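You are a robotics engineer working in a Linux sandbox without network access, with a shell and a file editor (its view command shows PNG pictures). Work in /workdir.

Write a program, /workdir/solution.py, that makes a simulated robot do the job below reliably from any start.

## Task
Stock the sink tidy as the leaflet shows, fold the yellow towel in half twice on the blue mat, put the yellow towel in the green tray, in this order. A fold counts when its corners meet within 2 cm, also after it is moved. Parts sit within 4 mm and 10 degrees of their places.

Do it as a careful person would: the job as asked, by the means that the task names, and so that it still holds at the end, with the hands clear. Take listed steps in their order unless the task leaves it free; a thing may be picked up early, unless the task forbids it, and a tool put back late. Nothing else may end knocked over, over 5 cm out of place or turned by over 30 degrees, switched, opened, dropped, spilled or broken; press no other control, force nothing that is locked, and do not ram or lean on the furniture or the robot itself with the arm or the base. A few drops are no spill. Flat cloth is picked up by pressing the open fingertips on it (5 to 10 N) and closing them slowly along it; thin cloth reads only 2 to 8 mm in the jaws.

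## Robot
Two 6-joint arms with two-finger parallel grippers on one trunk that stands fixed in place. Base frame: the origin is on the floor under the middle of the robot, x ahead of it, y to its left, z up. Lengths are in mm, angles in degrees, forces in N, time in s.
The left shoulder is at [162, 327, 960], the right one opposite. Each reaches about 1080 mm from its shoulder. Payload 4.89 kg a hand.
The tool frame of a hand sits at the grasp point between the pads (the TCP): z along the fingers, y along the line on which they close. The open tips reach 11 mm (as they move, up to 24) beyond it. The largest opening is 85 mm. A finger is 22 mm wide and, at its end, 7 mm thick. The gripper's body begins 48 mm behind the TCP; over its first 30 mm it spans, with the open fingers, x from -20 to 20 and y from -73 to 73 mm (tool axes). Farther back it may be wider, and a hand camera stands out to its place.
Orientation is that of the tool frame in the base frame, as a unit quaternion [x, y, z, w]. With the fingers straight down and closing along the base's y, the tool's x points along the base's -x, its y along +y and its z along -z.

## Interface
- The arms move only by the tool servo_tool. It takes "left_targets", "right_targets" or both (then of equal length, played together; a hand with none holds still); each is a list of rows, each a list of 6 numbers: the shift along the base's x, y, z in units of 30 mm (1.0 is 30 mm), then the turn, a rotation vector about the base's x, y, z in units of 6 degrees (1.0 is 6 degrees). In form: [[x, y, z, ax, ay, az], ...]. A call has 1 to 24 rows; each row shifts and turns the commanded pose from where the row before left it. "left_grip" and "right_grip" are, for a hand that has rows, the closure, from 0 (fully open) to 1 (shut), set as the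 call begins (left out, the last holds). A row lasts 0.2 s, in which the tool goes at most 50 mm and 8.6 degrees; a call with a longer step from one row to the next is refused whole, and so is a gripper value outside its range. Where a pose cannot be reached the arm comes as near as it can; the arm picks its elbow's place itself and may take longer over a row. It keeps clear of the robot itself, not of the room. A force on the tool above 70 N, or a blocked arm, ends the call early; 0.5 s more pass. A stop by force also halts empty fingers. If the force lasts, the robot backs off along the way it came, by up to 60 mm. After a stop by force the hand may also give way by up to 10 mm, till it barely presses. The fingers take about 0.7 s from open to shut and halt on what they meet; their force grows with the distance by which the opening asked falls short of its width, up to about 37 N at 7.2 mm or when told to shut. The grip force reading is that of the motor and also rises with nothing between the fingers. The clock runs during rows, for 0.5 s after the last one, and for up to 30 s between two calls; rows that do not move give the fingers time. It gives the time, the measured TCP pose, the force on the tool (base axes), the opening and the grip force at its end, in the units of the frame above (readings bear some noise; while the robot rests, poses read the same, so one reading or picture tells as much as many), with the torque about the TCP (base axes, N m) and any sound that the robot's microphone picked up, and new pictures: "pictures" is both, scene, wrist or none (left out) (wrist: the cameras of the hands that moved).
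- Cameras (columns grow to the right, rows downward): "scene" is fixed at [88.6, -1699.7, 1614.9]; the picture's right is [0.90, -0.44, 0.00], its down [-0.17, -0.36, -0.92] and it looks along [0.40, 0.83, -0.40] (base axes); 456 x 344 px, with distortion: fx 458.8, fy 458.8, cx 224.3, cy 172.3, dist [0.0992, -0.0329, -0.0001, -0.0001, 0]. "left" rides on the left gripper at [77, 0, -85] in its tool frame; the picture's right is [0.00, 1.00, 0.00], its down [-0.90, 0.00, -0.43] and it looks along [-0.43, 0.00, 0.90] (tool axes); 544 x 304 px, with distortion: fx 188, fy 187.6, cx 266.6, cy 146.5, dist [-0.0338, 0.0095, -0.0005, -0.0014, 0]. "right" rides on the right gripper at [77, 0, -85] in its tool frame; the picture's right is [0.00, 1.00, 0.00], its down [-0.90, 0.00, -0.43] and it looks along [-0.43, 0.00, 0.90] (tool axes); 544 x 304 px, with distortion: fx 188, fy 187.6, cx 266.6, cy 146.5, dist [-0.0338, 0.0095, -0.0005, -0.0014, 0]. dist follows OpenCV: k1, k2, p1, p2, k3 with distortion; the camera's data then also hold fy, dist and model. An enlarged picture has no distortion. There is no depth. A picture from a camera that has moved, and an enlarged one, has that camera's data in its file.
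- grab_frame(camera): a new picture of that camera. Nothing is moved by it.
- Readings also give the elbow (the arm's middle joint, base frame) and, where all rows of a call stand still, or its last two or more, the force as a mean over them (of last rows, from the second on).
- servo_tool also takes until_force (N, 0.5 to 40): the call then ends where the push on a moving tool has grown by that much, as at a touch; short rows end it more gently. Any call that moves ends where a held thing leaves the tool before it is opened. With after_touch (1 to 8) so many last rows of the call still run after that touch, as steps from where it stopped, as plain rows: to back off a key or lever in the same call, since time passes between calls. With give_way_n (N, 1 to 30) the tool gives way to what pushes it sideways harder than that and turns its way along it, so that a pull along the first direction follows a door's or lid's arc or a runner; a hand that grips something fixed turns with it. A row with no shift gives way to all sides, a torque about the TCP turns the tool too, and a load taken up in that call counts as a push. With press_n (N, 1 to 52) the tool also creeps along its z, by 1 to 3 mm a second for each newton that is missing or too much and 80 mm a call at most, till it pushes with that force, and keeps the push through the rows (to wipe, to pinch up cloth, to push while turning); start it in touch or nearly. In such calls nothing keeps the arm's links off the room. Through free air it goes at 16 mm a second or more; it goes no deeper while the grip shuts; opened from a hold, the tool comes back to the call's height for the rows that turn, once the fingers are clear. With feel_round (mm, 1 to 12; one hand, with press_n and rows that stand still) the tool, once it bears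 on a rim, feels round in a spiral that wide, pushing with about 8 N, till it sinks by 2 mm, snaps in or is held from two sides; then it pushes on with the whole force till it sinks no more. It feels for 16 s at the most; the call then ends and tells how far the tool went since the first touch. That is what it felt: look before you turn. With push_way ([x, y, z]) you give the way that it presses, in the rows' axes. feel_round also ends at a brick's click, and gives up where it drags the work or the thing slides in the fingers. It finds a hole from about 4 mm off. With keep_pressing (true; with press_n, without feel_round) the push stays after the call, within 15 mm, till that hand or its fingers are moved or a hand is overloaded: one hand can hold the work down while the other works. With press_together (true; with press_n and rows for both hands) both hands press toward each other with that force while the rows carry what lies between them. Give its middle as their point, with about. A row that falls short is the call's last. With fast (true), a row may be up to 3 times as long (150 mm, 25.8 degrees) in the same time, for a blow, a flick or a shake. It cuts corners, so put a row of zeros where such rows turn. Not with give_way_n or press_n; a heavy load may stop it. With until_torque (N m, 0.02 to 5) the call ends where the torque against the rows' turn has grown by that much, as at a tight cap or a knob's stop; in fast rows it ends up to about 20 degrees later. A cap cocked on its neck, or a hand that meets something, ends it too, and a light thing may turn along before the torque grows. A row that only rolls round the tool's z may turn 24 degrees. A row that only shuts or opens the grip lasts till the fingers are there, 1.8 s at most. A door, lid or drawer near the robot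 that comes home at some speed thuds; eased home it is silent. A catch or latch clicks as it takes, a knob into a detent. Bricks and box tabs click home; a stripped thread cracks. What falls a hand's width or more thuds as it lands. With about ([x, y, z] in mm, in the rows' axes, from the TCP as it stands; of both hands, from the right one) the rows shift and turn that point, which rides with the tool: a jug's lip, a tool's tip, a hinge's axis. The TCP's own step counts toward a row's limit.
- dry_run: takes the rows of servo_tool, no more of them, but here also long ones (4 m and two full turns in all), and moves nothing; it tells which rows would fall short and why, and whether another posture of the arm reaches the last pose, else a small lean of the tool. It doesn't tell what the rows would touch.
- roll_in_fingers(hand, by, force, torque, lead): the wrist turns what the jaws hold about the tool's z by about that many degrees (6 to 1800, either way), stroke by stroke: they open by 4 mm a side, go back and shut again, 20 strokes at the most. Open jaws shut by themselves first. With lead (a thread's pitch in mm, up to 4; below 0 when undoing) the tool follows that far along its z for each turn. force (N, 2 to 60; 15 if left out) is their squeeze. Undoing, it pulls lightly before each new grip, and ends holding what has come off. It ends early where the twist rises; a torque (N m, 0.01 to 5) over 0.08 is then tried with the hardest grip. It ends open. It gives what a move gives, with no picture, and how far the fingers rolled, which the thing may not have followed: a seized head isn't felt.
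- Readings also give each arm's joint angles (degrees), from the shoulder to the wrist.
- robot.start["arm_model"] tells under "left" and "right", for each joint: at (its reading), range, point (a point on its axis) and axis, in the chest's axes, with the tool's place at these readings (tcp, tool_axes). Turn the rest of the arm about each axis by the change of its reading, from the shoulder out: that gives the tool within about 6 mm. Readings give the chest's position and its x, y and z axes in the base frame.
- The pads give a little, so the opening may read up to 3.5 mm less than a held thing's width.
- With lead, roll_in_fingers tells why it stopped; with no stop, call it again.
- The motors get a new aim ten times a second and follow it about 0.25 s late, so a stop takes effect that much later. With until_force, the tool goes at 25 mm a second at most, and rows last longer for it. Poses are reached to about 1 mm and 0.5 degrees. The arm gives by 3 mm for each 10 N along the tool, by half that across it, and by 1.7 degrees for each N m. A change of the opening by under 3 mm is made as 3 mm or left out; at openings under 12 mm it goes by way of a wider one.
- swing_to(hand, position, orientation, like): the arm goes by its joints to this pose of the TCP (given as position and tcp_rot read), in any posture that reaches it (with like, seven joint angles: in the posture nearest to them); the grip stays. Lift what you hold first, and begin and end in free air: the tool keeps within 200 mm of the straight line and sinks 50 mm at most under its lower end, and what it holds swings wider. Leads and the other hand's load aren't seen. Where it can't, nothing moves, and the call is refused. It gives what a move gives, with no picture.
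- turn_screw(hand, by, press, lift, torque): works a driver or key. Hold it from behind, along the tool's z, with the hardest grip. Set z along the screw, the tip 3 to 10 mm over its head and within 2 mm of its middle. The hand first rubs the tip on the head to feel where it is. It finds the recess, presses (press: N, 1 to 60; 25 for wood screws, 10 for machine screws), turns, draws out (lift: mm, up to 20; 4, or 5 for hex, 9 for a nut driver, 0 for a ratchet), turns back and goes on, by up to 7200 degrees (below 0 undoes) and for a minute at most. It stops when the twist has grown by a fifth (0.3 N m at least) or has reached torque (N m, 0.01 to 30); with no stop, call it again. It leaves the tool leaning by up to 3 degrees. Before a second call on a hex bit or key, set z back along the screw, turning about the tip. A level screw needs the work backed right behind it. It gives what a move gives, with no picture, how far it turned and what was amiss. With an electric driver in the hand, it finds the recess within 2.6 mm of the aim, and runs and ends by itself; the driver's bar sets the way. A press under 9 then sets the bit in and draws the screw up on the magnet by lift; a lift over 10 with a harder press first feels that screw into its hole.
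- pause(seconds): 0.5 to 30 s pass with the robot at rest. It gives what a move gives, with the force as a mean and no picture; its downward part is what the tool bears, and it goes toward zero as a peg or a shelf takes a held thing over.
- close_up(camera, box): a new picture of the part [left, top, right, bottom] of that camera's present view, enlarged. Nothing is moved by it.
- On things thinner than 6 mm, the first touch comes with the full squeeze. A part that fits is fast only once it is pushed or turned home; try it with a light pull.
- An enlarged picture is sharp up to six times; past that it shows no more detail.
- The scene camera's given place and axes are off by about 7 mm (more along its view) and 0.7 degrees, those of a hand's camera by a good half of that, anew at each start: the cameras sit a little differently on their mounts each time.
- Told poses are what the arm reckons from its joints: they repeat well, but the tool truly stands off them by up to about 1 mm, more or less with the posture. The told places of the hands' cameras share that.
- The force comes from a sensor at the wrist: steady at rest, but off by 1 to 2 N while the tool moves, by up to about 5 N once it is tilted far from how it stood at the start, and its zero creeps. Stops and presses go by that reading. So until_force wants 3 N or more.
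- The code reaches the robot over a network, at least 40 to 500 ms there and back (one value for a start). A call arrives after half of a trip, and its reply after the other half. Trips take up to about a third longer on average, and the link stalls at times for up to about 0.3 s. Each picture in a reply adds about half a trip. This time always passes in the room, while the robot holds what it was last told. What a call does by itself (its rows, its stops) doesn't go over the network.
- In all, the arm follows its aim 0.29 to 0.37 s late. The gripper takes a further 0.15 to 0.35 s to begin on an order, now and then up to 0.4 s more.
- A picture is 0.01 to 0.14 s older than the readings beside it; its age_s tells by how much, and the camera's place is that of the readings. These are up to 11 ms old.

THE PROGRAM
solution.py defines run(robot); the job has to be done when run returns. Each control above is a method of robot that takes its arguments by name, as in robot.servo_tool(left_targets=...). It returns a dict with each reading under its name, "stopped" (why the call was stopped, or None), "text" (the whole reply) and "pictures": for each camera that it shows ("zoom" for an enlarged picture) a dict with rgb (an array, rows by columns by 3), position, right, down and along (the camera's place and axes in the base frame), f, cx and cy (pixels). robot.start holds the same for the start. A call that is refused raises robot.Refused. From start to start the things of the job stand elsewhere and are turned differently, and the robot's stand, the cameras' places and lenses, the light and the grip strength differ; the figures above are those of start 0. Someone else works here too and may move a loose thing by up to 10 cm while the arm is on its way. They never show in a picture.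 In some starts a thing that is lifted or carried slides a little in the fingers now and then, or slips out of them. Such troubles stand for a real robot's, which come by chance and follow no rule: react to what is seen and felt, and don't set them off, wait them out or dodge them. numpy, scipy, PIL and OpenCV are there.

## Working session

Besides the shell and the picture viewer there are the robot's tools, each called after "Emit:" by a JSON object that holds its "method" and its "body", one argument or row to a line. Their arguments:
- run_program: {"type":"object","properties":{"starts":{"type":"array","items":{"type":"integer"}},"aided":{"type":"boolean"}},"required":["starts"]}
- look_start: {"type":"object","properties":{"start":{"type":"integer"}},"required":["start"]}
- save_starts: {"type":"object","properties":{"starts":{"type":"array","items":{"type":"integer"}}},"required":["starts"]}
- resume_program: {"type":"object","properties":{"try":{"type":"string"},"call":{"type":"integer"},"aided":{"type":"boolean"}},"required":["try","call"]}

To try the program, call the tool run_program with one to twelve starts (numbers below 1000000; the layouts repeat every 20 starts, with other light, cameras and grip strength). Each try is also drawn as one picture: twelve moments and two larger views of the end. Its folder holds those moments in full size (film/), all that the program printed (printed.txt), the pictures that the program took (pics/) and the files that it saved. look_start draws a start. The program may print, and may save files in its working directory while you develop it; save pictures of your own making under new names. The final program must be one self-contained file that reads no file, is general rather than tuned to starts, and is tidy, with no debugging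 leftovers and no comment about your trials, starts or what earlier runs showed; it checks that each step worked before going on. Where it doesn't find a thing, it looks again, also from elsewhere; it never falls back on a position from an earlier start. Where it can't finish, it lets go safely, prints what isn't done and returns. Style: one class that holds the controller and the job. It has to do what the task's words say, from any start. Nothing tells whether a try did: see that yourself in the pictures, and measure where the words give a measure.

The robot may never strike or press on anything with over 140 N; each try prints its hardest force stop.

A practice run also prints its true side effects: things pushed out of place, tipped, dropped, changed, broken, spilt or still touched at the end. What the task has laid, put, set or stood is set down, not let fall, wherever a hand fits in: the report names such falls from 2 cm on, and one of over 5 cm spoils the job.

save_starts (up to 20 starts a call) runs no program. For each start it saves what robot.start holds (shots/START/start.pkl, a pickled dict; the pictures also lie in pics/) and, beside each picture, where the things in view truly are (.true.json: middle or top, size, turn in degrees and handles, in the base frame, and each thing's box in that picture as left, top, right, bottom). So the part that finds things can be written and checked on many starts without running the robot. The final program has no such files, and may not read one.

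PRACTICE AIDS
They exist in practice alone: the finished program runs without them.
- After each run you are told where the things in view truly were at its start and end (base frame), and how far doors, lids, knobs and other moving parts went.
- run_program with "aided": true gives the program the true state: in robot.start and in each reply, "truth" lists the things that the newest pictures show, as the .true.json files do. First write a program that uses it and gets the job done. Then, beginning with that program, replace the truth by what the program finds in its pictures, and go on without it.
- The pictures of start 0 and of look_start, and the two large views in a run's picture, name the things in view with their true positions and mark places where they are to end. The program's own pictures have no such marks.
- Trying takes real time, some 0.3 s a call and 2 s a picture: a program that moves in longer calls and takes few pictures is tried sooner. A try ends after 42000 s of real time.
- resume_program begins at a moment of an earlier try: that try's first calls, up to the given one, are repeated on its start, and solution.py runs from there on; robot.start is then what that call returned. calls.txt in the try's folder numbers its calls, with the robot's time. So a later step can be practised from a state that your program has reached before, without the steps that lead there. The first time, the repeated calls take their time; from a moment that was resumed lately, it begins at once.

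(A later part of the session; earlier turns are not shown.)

```bash
cd /workdir && wc -l src/*.py && cat solution.py
```

```text
  668 src/cloth.py
   35 src/job.py
  232 src/motion.py
  352 src/sight.py
  192 src/tidy.py
   74 src/towel.py
 1553 total
import sys; sys.path.insert(0,'/workdir')
from dev6 import *
class Job(CLog,Motion,Sight,Tidy,Cloth):
    force=None
    def margin(s,*a):
        r=super().margin(*a)
        if s.force is None: s.force=index()<2
        s.say('MARGIN',r,s.force)
        if s.force: s.force=False; print('forced redo'); return 20
        return r
def run(robot):
    j=Job(); j.setup(robot)
    j.survey()
    try: j.stock_tidy()
    except Exception as e:
        j.say('FAIL',repr(e)[:80],traceback.format_exc()[-900:]); print('FAIL',repr(e)[:90]); j.park('left')
    try:
        j.fold_towel()
        j.put_in_tray()
    except Exception as e:
        j.say('FAIL',repr(e)[:80],traceback.format_exc()[-900:]); print('FAIL',repr(e)[:90])
    j.peek('end')
```

```bash
cd /workdir && cat src/job.py src/motion.py
```

```text
from tidy import *
from cloth import *


class Job:
    """Stocks the sink tidy, folds the towel twice and lays it into the green tray."""

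    def __init__(self, robot):
        self.robot, self.state = robot, dict(robot.start)
        self.mounts = {hand: (np.zeros(4), -1) for hand in HANDS}
        self.gains, self.blocks, self.parts, self.homes = {}, {}, {}, {}
        self.origin = self.back = self.aside = self.lane = self.tidy = self.stripes = None

    def give_up(self):
        """Sets down whatever the hands hold, and takes them clear."""
        hands = [hand for hand in HANDS if self.holds([hand]) and self.state[hand + "_grasp_force"] > 3]
        if hands:
            self.move({hand: [np.r_[self.where(hand)[:2], TABLE + 25, self.where(hand)[3:]]] for hand in hands}, step=12, until_force=6)
            self.let_go(hands, min(85, max(self.state[hand + "_finger_gap"] for hand in hands) + 25))
        for hand in HANDS:
            self.park(hand)

    def work(self):
        steps = [("finding the things", self.survey), ("stocking the sink tidy", self.stock_tidy),
                 ("folding the towel", self.fold_towel), ("putting the towel into the green tray", self.put_in_tray)]
        try:
            while steps:
                steps[0][1]()
                del steps[0]
        except (Trouble, self.robot.Refused) as trouble:
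            print(f"Not done: {', '.join(name for name, _ in steps)} ({trouble}).")
        try:
            self.give_up()
        except (Trouble, self.robot.Refused) as trouble:
            print(f"The hands could not be taken clear ({trouble}).")
import numpy as np
from scipy.spatial.transform import Rotation as Rot

HANDS = ("left", "right")
SIDE = {"left": 1, "right": -1}
OTHER = {"left": "right", "right": "left"}
TABLE = 740.0
TIP = 24.0
DOWN = Rot.from_quat([0, 1, 0, 0])
STILL = [[0.0] * 6]
UP = np.array([0.0, 0.0, 1.0])


class Trouble(Exception):
    """A step did not go as planned."""


class Motion:
    # A pose is [x, y, z, yaw, lean x, lean y]: the place of the shut fingertips, the turn of the hand about
    # the vertical, and the angles by which the fingers point away from straight down.

    @staticmethod
    def heading(angle):
        return np.array([np.cos(np.radians(angle)), np.sin(np.radians(angle))])

    @staticmethod
    def bearing(v):
        return float(np.degrees(np.arctan2(v[1], v[0])))

    @staticmethod
    def unit(v):
        return np.asarray(v, float) / np.linalg.norm(v)

    @staticmethod
    def left_of(way):
        return np.array([-way[1], way[0]])

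    @staticmethod
    def pose(xy, z, yaw=0.0, lean=(0.0, 0.0)):
        return np.array([xy[0], xy[1], z, yaw, lean[0], lean[1]], float)

    @staticmethod
    def rotation(q):
        q = np.asarray(q)
        zero = np.zeros_like(q[..., 3])
        lean = Rot.from_rotvec(np.stack([q[..., 5], -q[..., 4], zero], -1), degrees=True)
        return lean * Rot.from_rotvec(np.stack([zero, zero, q[..., 3]], -1), degrees=True) * DOWN

    def where(self, hand):
        rot = Rot.from_quat(self.state[hand + "_tcp_rot"])
        z = rot.apply(UP)
        lean = z[:2] / max(1e-9, np.hypot(*z[:2])) * np.degrees(np.arccos(np.clip(-z[2], -1, 1)))
        yaw = (self.rotation([0, 0, 0, 0, *lean]) * DOWN.inv()).inv() * rot * DOWN.inv()
        joints = self.state[hand + "_joint angles"]
        rough = (joints[6] - joints[0]) * SIDE[hand]
        yaw = rough + (yaw.as_rotvec(degrees=True)[2] - rough + 180) % 360 - 180
        return np.r_[self.state[hand + "_position"] + TIP * z, yaw, lean]

    def arm(self, hand, poses, gap):
        """Balls (centres, radii) that cover the arm at each pose, and how far it is from full stretch."""
        poses = np.atleast_2d(poses)
        axes = self.rotation(poses).as_matrix()
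        z, side = axes[:, :, 2], SIDE[hand]
        tcp = poses[:, :3] - TIP * z
        base = np.array([60.0, 420.0 * side, 960.0])
        wrist = tcp - 242 * z
        reach = np.maximum(np.hypot(*(wrist - base)[:, :2].T), 140)
        turn = np.arctan2(*(wrist - base)[:, 1::-1].T) + side * np.arcsin(134 / reach)
        ahead = np.c_[np.cos(turn), np.sin(turn), 0 * turn]
        across = np.cross(UP, ahead)
        inward = -side * across
        link = np.cross(z, across)
        link /= np.linalg.norm(link, axis=1)[:, None]
        joint = wrist - 100 * link - 134 * inward
        span = np.linalg.norm(joint - base, axis=1)
        along = (joint - base) / span[:, None]
        short = np.clip(span, 60, 816)
        part = (425 ** 2 - 392 ** 2 + short ** 2) / (2 * short)
        elbow = base + along * part[:, None] + np.cross(along, across) * np.sqrt(np.maximum(425 ** 2 - part ** 2, 0))[:, None]
        half = gap / 2
        body = [(0, s * y, back, r) for s in (1, -1) for y, back, r in
                ((half + 5, 5, 12), (half + 9, -20, 14), (half * 0.55 + 28, -52, 21), (32, -80, 21))]
        body += [(0, 0, -85, 34), (0, 0, -120, 40), (0, 0, -160, 42), (0, 0, -200, 42), (0, 0, -242, 44),
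                 (0, 0, -265, 42), (77, 0, -95, 27), (50, 0, -115, 22)]
        body = np.array(body, float)
        balls = [tcp[:, None] + np.einsum("nij,kj->nki", axes, body[:, :3])]
        radii = list(body[:, 3])
        for start, end, count, radius in ((wrist - 120 * link, wrist - 40 * link, 3, 43),
                                          (joint - 15 * inward, joint + 90 * inward, 3, 43),
                                          (joint, elbow, 9, 44), (elbow, elbow + 140 * inward, 3, 62),
                                          (elbow + 138 * inward, base + 138 * inward, 7, 56)):
            balls.append(start[:, None] + (end - start)[:, None] * np.linspace(0, 1, count)[:, None])
            radii += [radius] * count
        twist = np.abs(poses[:, 3] - np.degrees(turn))
        return np.concatenate(balls, 1), np.array(radii), np.minimum(817 - span, 3 * (175 - twist))

    def room(self, hand, poses, gap):
        """The least distance, at each pose, of the arm from the room's things, and from the end of its reach."""
        balls, radii, slack = self.arm(hand, poses, gap)
        balls, radii = balls[:, :-10], radii[:-10]
        free = (balls[:, :, 2] - radii - TABLE)[:, [2, 3, *range(6, len(radii))]].min(1)
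        return np.minimum(free, (self.distance(balls) - radii).min(1)), slack

    def distance(self, points):
        """How far points are from the things on the table."""
        least = np.full(points.shape[:-1], 999.0)
        for centre, angle, size, top in self.blocks.values():
            c, s = self.heading(angle)
            d = points[..., :2] - centre
            out = np.stack([np.abs(d @ [c, s]) - size[0] / 2, np.abs(d @ [-s, c]) - size[1] / 2, points[..., 2] - top], -1)
            least = np.minimum(least, np.linalg.norm(np.maximum(out, 0), axis=-1) + np.minimum(out.max(-1), 0))
        return least

    def apart(self, left, right, gap):
        """The least distance between the arms for each pair of poses."""
        a, radii, _ = self.arm("left", left, gap)
        b = self.arm("right", right, gap)[0]
        square = (a * a).sum(-1)[:, :, None] + (b * b).sum(-1)[:, None] - 2 * a @ b.transpose(0, 2, 1)
        return (np.sqrt(np.maximum(square, 0)) - radii[:, None] - radii).min((1, 2))

    def servo(self, **order):
        self.state.update(self.robot.servo_tool(**order))
        return self.state

    def spread(self, ways, step, turn=8.2):
        """The poses, row by row, that lead the hands through their waypoints together."""
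        rows = {hand: [self.where(hand)] for hand in ways}
        for goals in zip(*ways.values()):
            count = 1.0
            for hand, goal in zip(ways, goals):
                fine = np.linspace(rows[hand][-1], goal, 9)
                rots = self.rotation(fine)
                shifts = np.linalg.norm(np.diff(fine[:, :3] - TIP * rots.apply(UP), axis=0), axis=1)
                angles = np.degrees((rots[1:] * rots[:-1].inv()).magnitude())
                count = max(count, 8 * shifts.max() / step, 8 * angles.max() / turn)
            count = int(np.ceil(count))
            for hand, goal in zip(ways, goals):
                rows[hand] += list(np.linspace(rows[hand][-1], goal, count + 1)[1:])
        return {hand: np.array(poses) for hand, poses in rows.items()}

    def move(self, ways, step=46, gap=None, rest=0, **options):
        """Leads each hand through its waypoints. Returns why the move was stopped, or None. It goes on where the
        robot only takes something to have left the fingers: the opening tells that better."""
        plan = self.spread(ways, step)
        while True:
            count = len(plan[next(iter(ways))]) - 1
            size = int(np.ceil((count + rest) / np.ceil((count + rest) / 24)))
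            order = {} if gap is None else {hand + "_grip": max(0.0, 1 - gap / 85) for hand in ways}
            for hand, poses in plan.items():
                rots = self.rotation(poses)
                shifts = np.diff(poses[:, :3] - TIP * rots.apply(UP), axis=0) / 30
                turns = (rots[1:] * rots[:-1].inv()).as_rotvec(degrees=True) / 6
                order[hand + "_targets"] = (np.c_[shifts, turns].tolist() + STILL * rest)[:size]
            stopped = self.servo(**order, **options)["stopped"]
            if stopped and "left the tool" in stopped:
                row = np.argmin(sum(np.linalg.norm(poses[:size + 1] - self.where(hand), axis=1) for hand, poses in plan.items()))
                plan = self.spread({hand: poses[min(row + 1, count):] for hand, poses in plan.items()}, step + 1)
            elif stopped:
                return stopped
            elif size < count:
                plan = {hand: poses[size:] for hand, poses in plan.items()}
            else:
                return "fell short" if max(np.linalg.norm((self.where(hand) - ways[hand][-1])[:3]) for hand in ways) > 15 else None

    def options(self, hand, q, way=None, gap=0.0, flip=False):
        """The best poses, with their costs, that lean a pose (along `way`, if one is given) or turn it by half turns
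        till it is in reach and clear."""
        outward = self.unit(q[:2] - [60, 420 * SIDE[hand]])
        way, tilts = (outward, (0, -12, 12, -24, 24)) if way is None else (way, 0)
        lean, tilt, turn = (a.ravel() for a in np.meshgrid(np.arange(-36.0, 64, 4), tilts, np.arange(-360, 361, 180) if flip else 0))
        poses = q + np.c_[np.zeros((len(lean), 3)), turn, np.outer(lean, way) + np.outer(tilt, self.left_of(way))]
        free, slack = self.room(hand, poses, gap)
        cost = np.abs(lean) + 1.3 * np.abs(tilt) + 4 * np.maximum(0, 13 - slack) + 4 * np.maximum(0, 14 - free)
        cost += flip * (np.abs(poses[:, 3]) + np.abs(poses[:, 3] - self.where(hand)[3])) / 30
        poses[:, :2] -= np.outer(np.clip(6 - slack, 0, 40), outward)
        best = np.argsort(cost)[:24]
        return poses[best], cost[best]

    def fit(self, wishes, gap=0.0, flip=False):
        """For {hand: (pose, way to lean)}: the best poses that also keep the arms apart."""
        (left, first), (right, second) = (self.options(hand, *wishes[hand], gap, flip) if hand in wishes else
                                          (self.where(hand)[None], np.zeros(1)) for hand in HANDS)
        i, j = np.indices((len(left), len(right))).reshape(2, -1)
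        k = np.argmin(first[i] + second[j] + 2 * np.maximum(0, [[10], [22]] - self.apart(left[i], right[j], gap)).sum(0))
        return {hand: q for hand, q in zip(HANDS, (left[i[k]], right[j[k]])) if hand in wishes}

    def follow(self, wishes, **options):
        """Moves through a list of wishes as fit takes them."""
        steps = [self.fit(wish, options.get("gap") or 0.0) for wish in wishes]
        return self.move({hand: [step[hand] for step in steps] for hand in steps[0]}, **options)

    def travel(self, hand, goal, gap, least=0.0):
        """Takes an empty hand to a pose: over the things on the table, clear of the other arm and no lower than `least`."""
        now, other = self.where(hand), self.where(OTHER[hand])
        home = self.unit([60, 420 * SIDE[hand]] - (now + goal)[:2] / 2)
        bow = np.array([0, 0.8, 1, 0.8, 0])
        plans = []
        for rise, wide in sorted(np.ndindex(10, 3), key=sum):
            z = max(least, min(now[2], goal[2])) + 35 * rise
            sloping = np.linspace(max(z, now[2]), max(z, goal[2]), 5)
            for heights in (sloping, sloping + 40 * bow, z):
                over = np.linspace(now, goal, 5) + 90 * wide * np.outer(bow, [*home, 0, 0, 0, 0])
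                over[:, 2] = heights
                over = [q if slack > 8 else self.options(hand, q, None, gap)[0][0] for q, slack in zip(over, self.arm(hand, over, gap)[2])]
                way = np.array([now, *over, goal])
                poses = np.linspace(way[:-1], way[1:], 10, axis=1).reshape(-1, 6)
                free, slack = self.room(hand, poses[10:-10], gap)
                pair = (poses, other[None]) if hand == "left" else (other[None], poses)
                fault = max(0, 12 - free.min()) + max(0, 10 - self.apart(*pair, gap)[1:-1].min()) + max(0, 2 - slack.min())
                plans.append((40 * fault + np.linalg.norm(np.diff(way[:, :3], axis=0), axis=1).sum(), way))
            if min(cost for cost, _ in plans) < np.abs(goal - now)[:3].sum() + 70 * (rise + wide):
                break
        way = min(plans, key=lambda plan: plan[0])[1]
        bends = np.abs(np.diff(way, 2, axis=0)).max(1) > 1e-6
        way = [q for q, before, bend in zip(way[1:], way, [*bends, True]) if bend and np.abs(q - before).max() > 1]
        self.must(self.move({hand: way or [goal]}, gap=gap, rest=1))

    @staticmethod
    def must(stopped):
        if stopped and "left the tool" not in stopped:
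            raise Trouble("a move ended early: " + stopped)

    def park(self, hand):
        """Takes an empty hand out of the way; first the other one, if that has come over to its side."""
        rests = {arm: self.pose((430, 470 * SIDE[arm]), 1090) for arm in HANDS}
        if np.linalg.norm((self.where(hand) - rests[hand])[:3]) > 30:
            for arm in (OTHER[hand], hand) if self.where(OTHER[hand])[1] * SIDE[hand] > 100 else (hand,):
                self.travel(arm, rests[arm], self.state[arm + "_finger_gap"])

    def jaws(self, hands, gap, rows=1):
        order = {hand + "_targets": STILL * rows for hand in hands}
        self.servo(**order, **{hand + "_grip": max(0.0, 1 - gap / 85) for hand in hands})
```

```bash
cd /workdir && sed -n 1,340p src/cloth.py
```

```text
import itertools
from sight import *

WIDTH, LENGTH = 290.0, 392.0
HALF = 199.0
MARGIN = 30.0
DEPTH = 275.0
LAYER = 1.06
BRINK = -18.5
JUT = 22.0
HEM, CREASE = (1, 42), (2, 50)
SLANT = 10.0
DRAW = 372.0
FREE = 375.0


class Cloth:
    @staticmethod
    def grid(middle, half, z):
        x, y = np.meshgrid(*(np.arange(-half, half + 1.0) + value for value in middle))
        return np.dstack([x, y, 0 * x + z])

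    def top_view(self, picture, middle, half, z=TABLE + 2):
        """The mat about a spot as seen from above, a pixel a millimetre: how surely each point shows the towel,
        shows the bare table, and shows one of the towel's white lines."""
        grid = self.grid(middle, half, z)
        pixels = self.project(picture, grid)
        rgb = self.sample(picture["rgb"].astype(np.float32), pixels)
        red, green, blue = cv2.split(rgb * self.gains[picture["hand"]] + 6)
        clear = self.sample(picture["clear"], pixels) > 0.99
        warmth, depth = (red - blue) / (red + blue), (grid[..., :2] - self.origin) @ self.back
        redness, on_mat = (red - green) / np.maximum(green - blue, 8), depth > 3
        yellow = (red > 0.9 * green) & np.where(on_mat, (green > 1.42 * blue) & (redness < 0.72), (green > 1.8 * blue) & (redness < 0.55))
        glare = (rgb[..., :2].min(-1) > 205) & (rgb[..., 2] < rgb[..., 0] + 4) & (depth < 415) & (on_mat | (redness < 0.3))
        behind = grid[..., :2] - grid[0, 0, :2] + (7 - depth[..., None]) * self.back
        glare &= on_mat | (depth < BRINK - 3) | (self.sample((yellow | glare).astype(np.float32), behind) > 0.5)
        labels = cv2.connectedComponents(cv2.morphologyEx((yellow | glare).astype(np.uint8), cv2.MORPH_OPEN, np.ones((3, 3))))[1]
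        solid = (labels > 0) & (np.bincount(labels.ravel(), yellow.ravel()) > 30)[labels]
        near = cv2.morphologyEx(solid.astype(np.uint8), cv2.MORPH_CLOSE, cv2.getStructuringElement(cv2.MORPH_ELLIPSE, (21, 21))) > 0
        towel = clear & (solid | near & ((warmth > 0.02) | (rgb.min(-1) > 235)))
        full = cv2.dilate(warmth * solid, np.ones((13, 13)))
        stripe = np.clip(2.5 * (1 - warmth / np.maximum(full, 0.1)) - 0.5, 0, 1) * towel
        return np.dstack([towel, clear & ~towel, stripe]).astype(np.float32)

    def find_corners(self, picture, middle, half):
        """The towel's corners that lie flat and free on the table, best first, as (score, [x, y, first, second]):
        the towel lies anticlockwise from the first edge's bearing to the second's. A true corner is sharp and
        shows a plain square within two white lines."""
        layers = self.top_view(picture, middle, half)
        towel, bare, stripe = cv2.split(cv2.GaussianBlur(layers, (0, 0), 1.0))
        share = cv2.filter2D(layers[..., 0], -1, cv2.getStructuringElement(cv2.MORPH_ELLIPSE, (37, 37)) / 1030)
        run = np.arange(3.0, 32, 2)
        square = np.stack(np.meshgrid(run[1:9], run[1:9]), -1).reshape(-1, 2)

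        def mean(layer, points, places):
            places = np.atleast_2d(places)
            edges = self.heading(places[:, 2:]).transpose(1, 2, 0)
            return self.sample(layer, places[:, None, :2] + np.asarray(points) @ edges).mean(1)

        def beside(off):
            return np.c_[run, off + 0 * run], np.c_[off + 0 * run, run]

        found = []
        grid = np.stack(np.meshgrid(*[np.linspace(-1, 1, 5)] * 4), -1).reshape(-1, 4) * [1, 1, 2.5, 2.5]
        for contour in cv2.findContours(layers[..., 0].astype(np.uint8), cv2.RETR_EXTERNAL, cv2.CHAIN_APPROX_NONE)[0]:
            rim = contour[:, 0]
            shares = share[rim[:, 1], rim[:, 0]]
            lowest = np.min([np.roll(shares, k) for k in range(-8, 9)], 0)
            for k in np.flatnonzero((shares == lowest) & (shares < 0.4) & (len(rim) > 150)):
                inward = self.bearing(rim[(k + 20) % len(rim)] + rim[k - 20] - 2.0 * rim[k])
                place = np.r_[rim[k], inward - 43, inward + 43]
                for span in (5, 2.5, 1.2, 0.6):
                    tries = place + span * grid
                    fits = mean(towel, np.vstack(beside(1.5)), tries) + mean(bare, np.vstack(beside(-1.5)), tries) - 1
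                    fits -= np.maximum(np.abs(tries[:, 3] - tries[:, 2] - 86) - 6, 0) / 80
                    place = tries[np.argmax(fits)]
                lines = np.max([[mean(stripe, line, place)[0] for line in beside(off)] for off in range(24, 37)], 0)
                faults = 3 * mean(stripe, square, place) + 1.5 - mean(bare, np.vstack(beside(-8)), place)
                faults -= mean(towel, [(2, 2), (1.5, 4), (4, 1.5)], place) / 2
                found.append((fits.max() + lines.mean() / 2 + lines.min() / 2 - faults[0], place + [*(middle - half), 0, 0]))
        found.sort(key=lambda corner: -corner[0])
        return [(score, place) for k, (score, place) in enumerate(found)
                if all(np.linalg.norm((place - better)[:2]) > 10 for _, better in found[:k])]

    def look_down(self, hand, middle, reach):
        return self.look(hand, self.ring(TABLE, reach) + [*middle, 0])

    def find_outlines(self, hand, middle, reach, whole=False):
        """The outlines of the towel's pieces about a spot, as a hand's camera shows them, the largest first. A whole
        outline also runs along what hides the towel."""
        towel, bare, stripe = cv2.split(self.top_view(self.look_down(hand, middle, reach), middle, reach))
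        self.stripes = stripe, middle - reach
        contours = cv2.findContours(towel.astype(np.uint8), cv2.RETR_EXTERNAL, cv2.CHAIN_APPROX_NONE)[0]
        rims = [contour[:, 0] for contour in sorted(contours, key=cv2.contourArea, reverse=True)] or [np.zeros((0, 2), int)]
        bare = cv2.dilate(bare, np.ones((3, 3))) > 0
        return [rim[whole | bare[rim[:, 1], rim[:, 0]]] + middle - reach for rim in rims]

    def margin(self, start, end, inward):
        """By how much the nearest white line of the newest view lies farther inside an edge than it does inside a hem."""
        (stripe, corner), offsets = self.stripes, np.arange(-27.0, 28)
        points = np.linspace(start, end, 30) + (MARGIN + offsets[:, None, None]) * inward - corner
        return offsets[np.argmax(np.convolve(self.sample(stripe, points).mean(1) - np.abs(offsets) / 300, np.ones(7), "same"))]

    def tips_of(self, rim, chord):
        """The tips of an outline, sharpest first, as (point, bearing into the cloth, angle)."""
        first, second = (np.degrees(np.arctan2(*(np.roll(rim, step, 0) - rim).T[::-1])) for step in (chord, -chord))
        angle = (second - first) % 360
        sharp = (angle > 24) & (angle < 122) & (angle == np.min([np.roll(angle, k) for k in range(-10, 11)], 0))
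        tips = []
        for k in np.flatnonzero(sharp & (len(rim) > 4 * chord)):
            close, inward = np.roll(rim, 8 - k, 0)[:17], first[k] + angle[k] / 2
            tips.append((close[np.argmin(close @ self.heading(inward))], inward, angle[k]))
        return sorted(tips, key=lambda tip: tip[2])

    def find_tip(self, hand, near, way, reach=40, chord=22):
        """The tip of the towel, within reach of a spot, that points along `way` and sticks out farthest, or None."""
        tips = [tip for rim in self.find_outlines(hand, near, reach + 35, True) if len(rim) for tip in self.tips_of(rim, chord)
                if np.linalg.norm(tip[0] - near) < reach and self.unit(way) @ self.heading(tip[1]) < -0.5]
        return max(tips, key=lambda tip: tip[0] @ way, default=None)

    def look_over(self, hand, middle, height):
        self.park(OTHER[hand])
        self.view(hand, middle, height, self.near_turn(self.bearing(self.aside), 0, 180))
        if self.mounts[hand][1] < 0.52:
            self.calibrate(hand)

    def find_brink(self, hand):
        """Sights the front edges of the mat and the table from close by."""
        def put(points, tries):
            return self.placed(points, np.c_[self.spot(0) + tries[:, :1] * self.back, self.bearing(self.back) + tries[:, 1]])

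        outline = self.lines(*[[(depth, -170, TABLE), (depth, 170, TABLE)] for depth in (0, BRINK)], pitch=4)
        self.park(OTHER[hand])
        self.view(hand, self.spot(65), 90, self.near_turn(self.bearing(self.back), 10, 180))
        self.calibrate(hand)
        (shift, turn), _ = self.snap(self.look(hand), outline, put, np.zeros(2), (18, 2))
        front, self.back = self.spot(shift), self.heading(self.bearing(self.back) + turn)
        self.aside = self.left_of(self.back)
        self.origin = front - self.lane * self.aside

    def depth(self, point):
        return (point[..., :2] - self.origin) @ self.back

    def find_tray(self, hand):
        """Sights the green tray from above."""
        middle = self.blocks["green tray"][0]
        self.look_over(hand, middle, 280)
        picture = self.look(hand)
        filled = self.tint(picture, ["green", "moss"])
        green = np.min([self.sample(filled, self.project(picture, self.grid(middle, 300, TABLE + z))) for z in (10, 28)], 0)
        box = self.patch(green > 0.5, self.grid(middle, 300, 0), 20000)
        if box is None:
            raise Trouble("the green tray was not found")
        self.blocks["green tray"] = (*box, TABLE + 28)

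    @staticmethod
    def near_turn(angle, near, period=360):
        return near + (angle - near + period / 2) % period - period / 2

    def spot(self, depth, across=0.0):
        """A point of the mat: so far behind its front edge, and so far to the left of the free lane's middle."""
        return self.origin + depth * self.back + (self.lane + across) * self.aside

    def find_lane(self, corners, depth=0.0, slant=0.0):
        """Chooses the strip of the mat to work on: near both arms, and so that an outline with these corners (back,
        left, up), turned and set so far back, is clear of the trays and what stands on them."""
        self.lane, lanes = 0.0, np.arange(-330, 331, 3.0)
        rim = self.lines([*corners, corners[0]], pitch=15)[0]
        rim = self.placed(np.vstack([rim, rim * [1, 0.4, 1]]), [*self.spot(depth), self.bearing(self.back) + slant])
        rim[..., 2] = np.where(rim[..., 2] > 0, TABLE + rim[..., 2], 0)
        rims = rim + lanes[:, None, None] * np.r_[self.aside, 0]
        away = np.linalg.norm(rims.mean(1)[:, :2] - (600, -80), axis=1)
        self.lane = lanes[np.argmin(away / 5 - np.minimum(self.distance(rims).min(1), 30))]

    def over(self, depth, across, height, yaw, lean=(0.0, 0.0)):
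        return self.pose(self.spot(depth, across), TABLE + height, yaw, lean), None

    @staticmethod
    def tilt(layers, gap):
        """The roll at which one finger stands on so many layers of cloth, and the other on the mat."""
        return np.degrees(np.arcsin(layers * LAYER / (gap + 7)))

    def pinch_poses(self, grips, kind, flip):
        """The poses at which pinches begin, pitched as far as it takes to keep all their stages in reach."""
        (layers, opening), wishes, rolls = kind, {}, {}
        first = self.tilt(layers, opening)
        for hand, (point, inward, yaw) in grips.items():
            rolls[hand] = first if inward @ (point - [60, 420 * SIDE[hand]]) > 0 else self.tilt(layers, 16) + 2
            wishes[hand] = self.pose(point + inward * opening / 2, TABLE + 1, yaw, inward * rolls[hand]), self.heading(yaw)
        poses = self.fit(wishes, opening, flip)
        for hand, q in poses.items():
            pitch = q[4:] @ wishes[hand][1]
            q += np.r_[wishes[hand][1] * np.clip(pitch / 1.5, -8, 8), 11 * abs(np.sin(np.radians(pitch))), 0, (first - rolls[hand]) * grips[hand][1]]
        return poses

    def load(self, hand):
        return np.r_[self.state[hand + "_ft_force"], self.state[hand + "_wrist_torque"]]

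    def pinch(self, grips, kind):
        """Pinches up cloth for {hand: (where the outer finger sets down, the way to the inner one, yaw)}. The inner
        finger pins the layers while the outer one slides on the mat and arches them; the torque tells whether
        both bear. Returns whether each hand holds cloth."""
        def imbalance(hand):
            (x, y), load = grips[hand][1], self.load(hand) - free[hand]
            lever = (1000 * load[3:5] @ [y, -x] - TIP * load[:2] @ [x, y]) / max(load[2], 3)
            return np.clip(lever / (self.state[hand + "_finger_gap"] / 2 + 3.5), -1, 1) - 0.2

        def stroke(gap, shift, rolls):
            count, order = max(1, int(shift / 2.5)), {}
            for hand, (_, (x, y), _) in grips.items():
                row = np.r_[np.array([x, y, 0]) * (shift - TIP * np.radians(rolls(hand))) / 30, np.array([y, -x, 0]) * rolls(hand) / 6]
                order.update({hand + "_targets": [(row / count).tolist()] * count + STILL * 2, hand + "_grip": 1 - gap / 85})
            self.must(self.servo(press_n=10, **order)["stopped"])

        (layers, opening), poses = kind, self.pinch_poses(grips, kind, False)
        gaps = np.linspace(opening, 16, round((opening - 4) / 12))
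        for hand in sorted(poses, key=lambda hand: np.linalg.norm((self.where(hand) - poses[hand])[:2])):
            self.travel(hand, poses[hand] + [0, 0, 50, 0, 0, 0], gaps[0], TABLE + 80)
        self.must(self.move({hand: [q + [0, 0, 18, 0, 0, 0]] for hand, q in poses.items()}, step=18, rest=2))
        free = {hand: self.load(hand) for hand in grips}
        self.must(self.move({hand: [q + [0, 0, 6, 0, 0, 0], q] for hand, q in poses.items()}, step=18))
        stroke(gaps[0], 0, lambda hand: self.tilt(layers, gaps[0]) - self.where(hand)[4:] @ grips[hand][1])
        for _ in range(5):
            if all(abs(imbalance(hand)) < 0.35 and self.load(hand)[2] - free[hand][2] > 6 for hand in grips):
                break
            stroke(gaps[0], 0, lambda hand: imbalance(hand) * (0.3 + abs(imbalance(hand)) / 2))
        for before, gap in zip(gaps, gaps[1:]):
            stroke(gap, (before - gap) / 2 + 5 * (gap == gaps[-1]),
                   lambda hand: self.tilt(layers, gap) - self.tilt(layers, before) + imbalance(hand) / 2)
        stroke(0, 0, lambda hand: 2)
        self.move({hand: [self.where(hand) + [0, 0, 4, 0, 0, 0]] for hand in grips}, gap=0, rest=2)
        return self.holds(grips, layers)

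    def holds(self, hands, least=0.5):
        return all(self.state[hand + "_finger_gap"] > least for hand in hands)

    def let_go(self, hands, opening=32, way=(0, 0)):
        self.jaws(hands, opening, rows=2)
        now = {hand: self.where(hand) for hand in hands}
        above = self.fit({hand: (q + [*np.multiply(way, 15), 90, 0, 0, 0], None) for hand, q in now.items()}, opening)
        self.move({hand: [q + [*np.multiply(way, 5), 28, 0, 0, 0], above[hand]] for hand, q in now.items()}, step=22)

    def hover(self, grips, kind, flip=False):
        """Brings the hands above their grips, to look from close by. Returns their yaws."""
        opening = kind[1]
        poses = self.fit({hand: (q + [0, 0, 80, 0, 0, 0], None) for hand, q in self.pinch_poses(grips, kind, flip).items()}, opening)
        for hand in sorted(poses, key=lambda hand: np.linalg.norm((self.where(hand) - poses[hand])[:2])):
            self.travel(hand, poses[hand], opening)
        return {hand: q[3] for hand, q in poses.items()}

    def glide(self, poses, way, path, **options):
        """Moves the hands together through places (ahead along `way`, up) counted from these poses."""
        self.must(self.follow([{hand: (q + [*way * ahead, up, 0, 0, 0], None) for hand, q in poses.items()} for ahead, up in path], **options))
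        if not self.holds(poses):
            raise Trouble("the towel slipped out of the fingers")

    def azimuth(self, hand, point):
        """The yaw at which the wrist is in the middle of its range."""
        return self.bearing(point[:2] - [60, 420 * SIDE[hand]]) + 8 * SIDE[hand]

    def corner_grip(self, hand, corner, final):
        """The grip on a flat corner after which the edge in the jaws' line points to the mat's front once the
        hand's yaw is `final`."""
        second, arm = (corner[2] + corner[3]) / 2 + 45, corner[:2] - [60, 420 * SIDE[hand]]
        skew = np.clip(self.near_turn(self.bearing(arm) + 90 - second, 0, 180), -15, 15) * np.clip(np.linalg.norm(arm) / 50 - 18, 0, 1)
        inward = self.heading(second + skew)
        yaw = self.near_turn(final + second + skew - self.bearing(-self.back), self.azimuth(hand, corner))
        return {hand: (corner[:2] + (12 + skew / 3) * self.heading(corner[2]) - (4 + abs(skew) / 5) * inward, inward, yaw)}

    def take_first(self, hand, corner, final, also={}):
        """Pinches a flat corner of the lying towel."""
        def grip(corner):
            return self.corner_grip(hand, corner, final)

        def best(middle, half, picture):
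            return next((place for score, place in self.find_corners(picture, middle, half)
                         if score > 0.7 and abs(grip(place)[hand][2] - self.azimuth(hand, place)) < 170), None)

        for _ in range(5):
            self.hover(grip(corner), (1, 38))
            seen = best(corner[:2], 70, self.look_down(hand, corner[:2], 75))
            if seen is None:
                self.follow([{hand: (self.where(hand) + [0, 0, 130, 0, 0, 0], None)}], rest=1)
                corner = best(corner[:2], 190, self.look_down(hand, corner[:2], 190))
                if corner is None:
                    break
            elif self.pinch(grip(seen), (1, 38)):
                return
            else:
                self.let_go([hand], 36)
        raise Trouble("no corner of the towel could be taken")

    def straddle(self, hand, tip, other):
        """Sets the open jaws round a narrow tip of the towel, leaning clear of the other hand's pose. Returns the
        yaw that turns the tip's root towards the other hand in the hang, or None."""
        yaw = self.near_turn(tip[1], self.azimuth(hand, tip[0]), 180)
        self.travel(hand, self.options(hand, self.pose(tip[0], TABLE + 80, yaw))[0][0], 38)
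        tip = self.find_tip(hand, tip[0], -self.heading(tip[1]), 30, 30)
        if tip is None:
            return None
        yaw, way = self.near_turn(tip[1], yaw, 180), self.heading(tip[1])
        pitches = np.arange(-40, 41, 4.0)
        point = tip[0] + 8 * way
        poses = np.array([self.pose(point, TABLE + 1.5 + 11 * abs(np.sin(np.radians(pitch))), yaw, pitch * way) for pitch in pitches])
        apart = self.apart(*((poses, other[None]) if hand == "left" else (other[None], poses)), 38)
        goal = poses[np.argmin(np.abs(pitches) + 4 * np.maximum(0, [[22], [10], [10]] - np.array([apart, *self.room(hand, poses, 38)])).sum(0))]
        self.must(self.move({hand: [goal + [0, 0, 60, 0, 0, 0]]}, gap=38))
        self.must(self.move({hand: [goal + [0, 0, 15, 0, 0, 0], goal]}, step=16))
        return yaw + self.near_turn(self.bearing(self.back) - tip[1], 0) - 45

    def stretch(self, hand, shift):
        """Parts the hands till the edge between them is taut. Returns how far apart they are."""
        self.move({hand: [self.where(hand) + [*shift, 0, 0, 0, 0]]}, step=4.4, until_force=3.5)
        return np.linalg.norm((self.where("left") - self.where("right"))[:2]) * self.holds(HANDS)

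    def lay(self, ends, way, length):
        """Lays down cloth that hangs so far from the hands: they move along `way` to their poses `ends`, so that it
        trails flat behind them."""
        start = -length - 16
        self.glide(ends, way, [(start, length + 45)], step=30, rest=1)
        self.glide(ends, way, [(start, length + 25), (start + 3, length + 8), (start + 0.2 * length, 0.93 * length + 2),
                               (start + 0.62 * length, 0.58 * length + 3), (-11, 26), (0, 12)], step=12 + length / 14)

    def lay_forward(self, poses, sag={}):
        """Lowers the hanging towel from these poses and trails it towards the robot, so that its other end lies
        flat. Piles up the rest. Some hands may sag."""
        sagging = {hand: q - [0, 0, sag.get(hand, 0), 0, 0, 0] for hand, q in poses.items()}
        depth = self.depth(sum(poses.values()) / 2)
        self.glide(sagging, -self.back, [(0, 417)], step=30, rest=1)
        self.glide(sagging, -self.back, [(0, 400), (24, 381), (90, 346), (245, 240)], step=30)
        self.glide(poses, -self.back, [(depth - 55, 150), (depth - 72, 24)], step=36)
        self.let_go(HANDS, way=-self.back)

    def spread_out(self):
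        """Hangs the towel from two corners and lays it down towards the robot."""
        far = "left" if self.back[1] > 0.5 else "right"
        near = OTHER[far]
        final = self.near_turn(self.bearing(self.aside), 85 - 20 * SIDE[far], 180)
        middle, sag = self.spot(200), 45
        self.find_brink(near)
```

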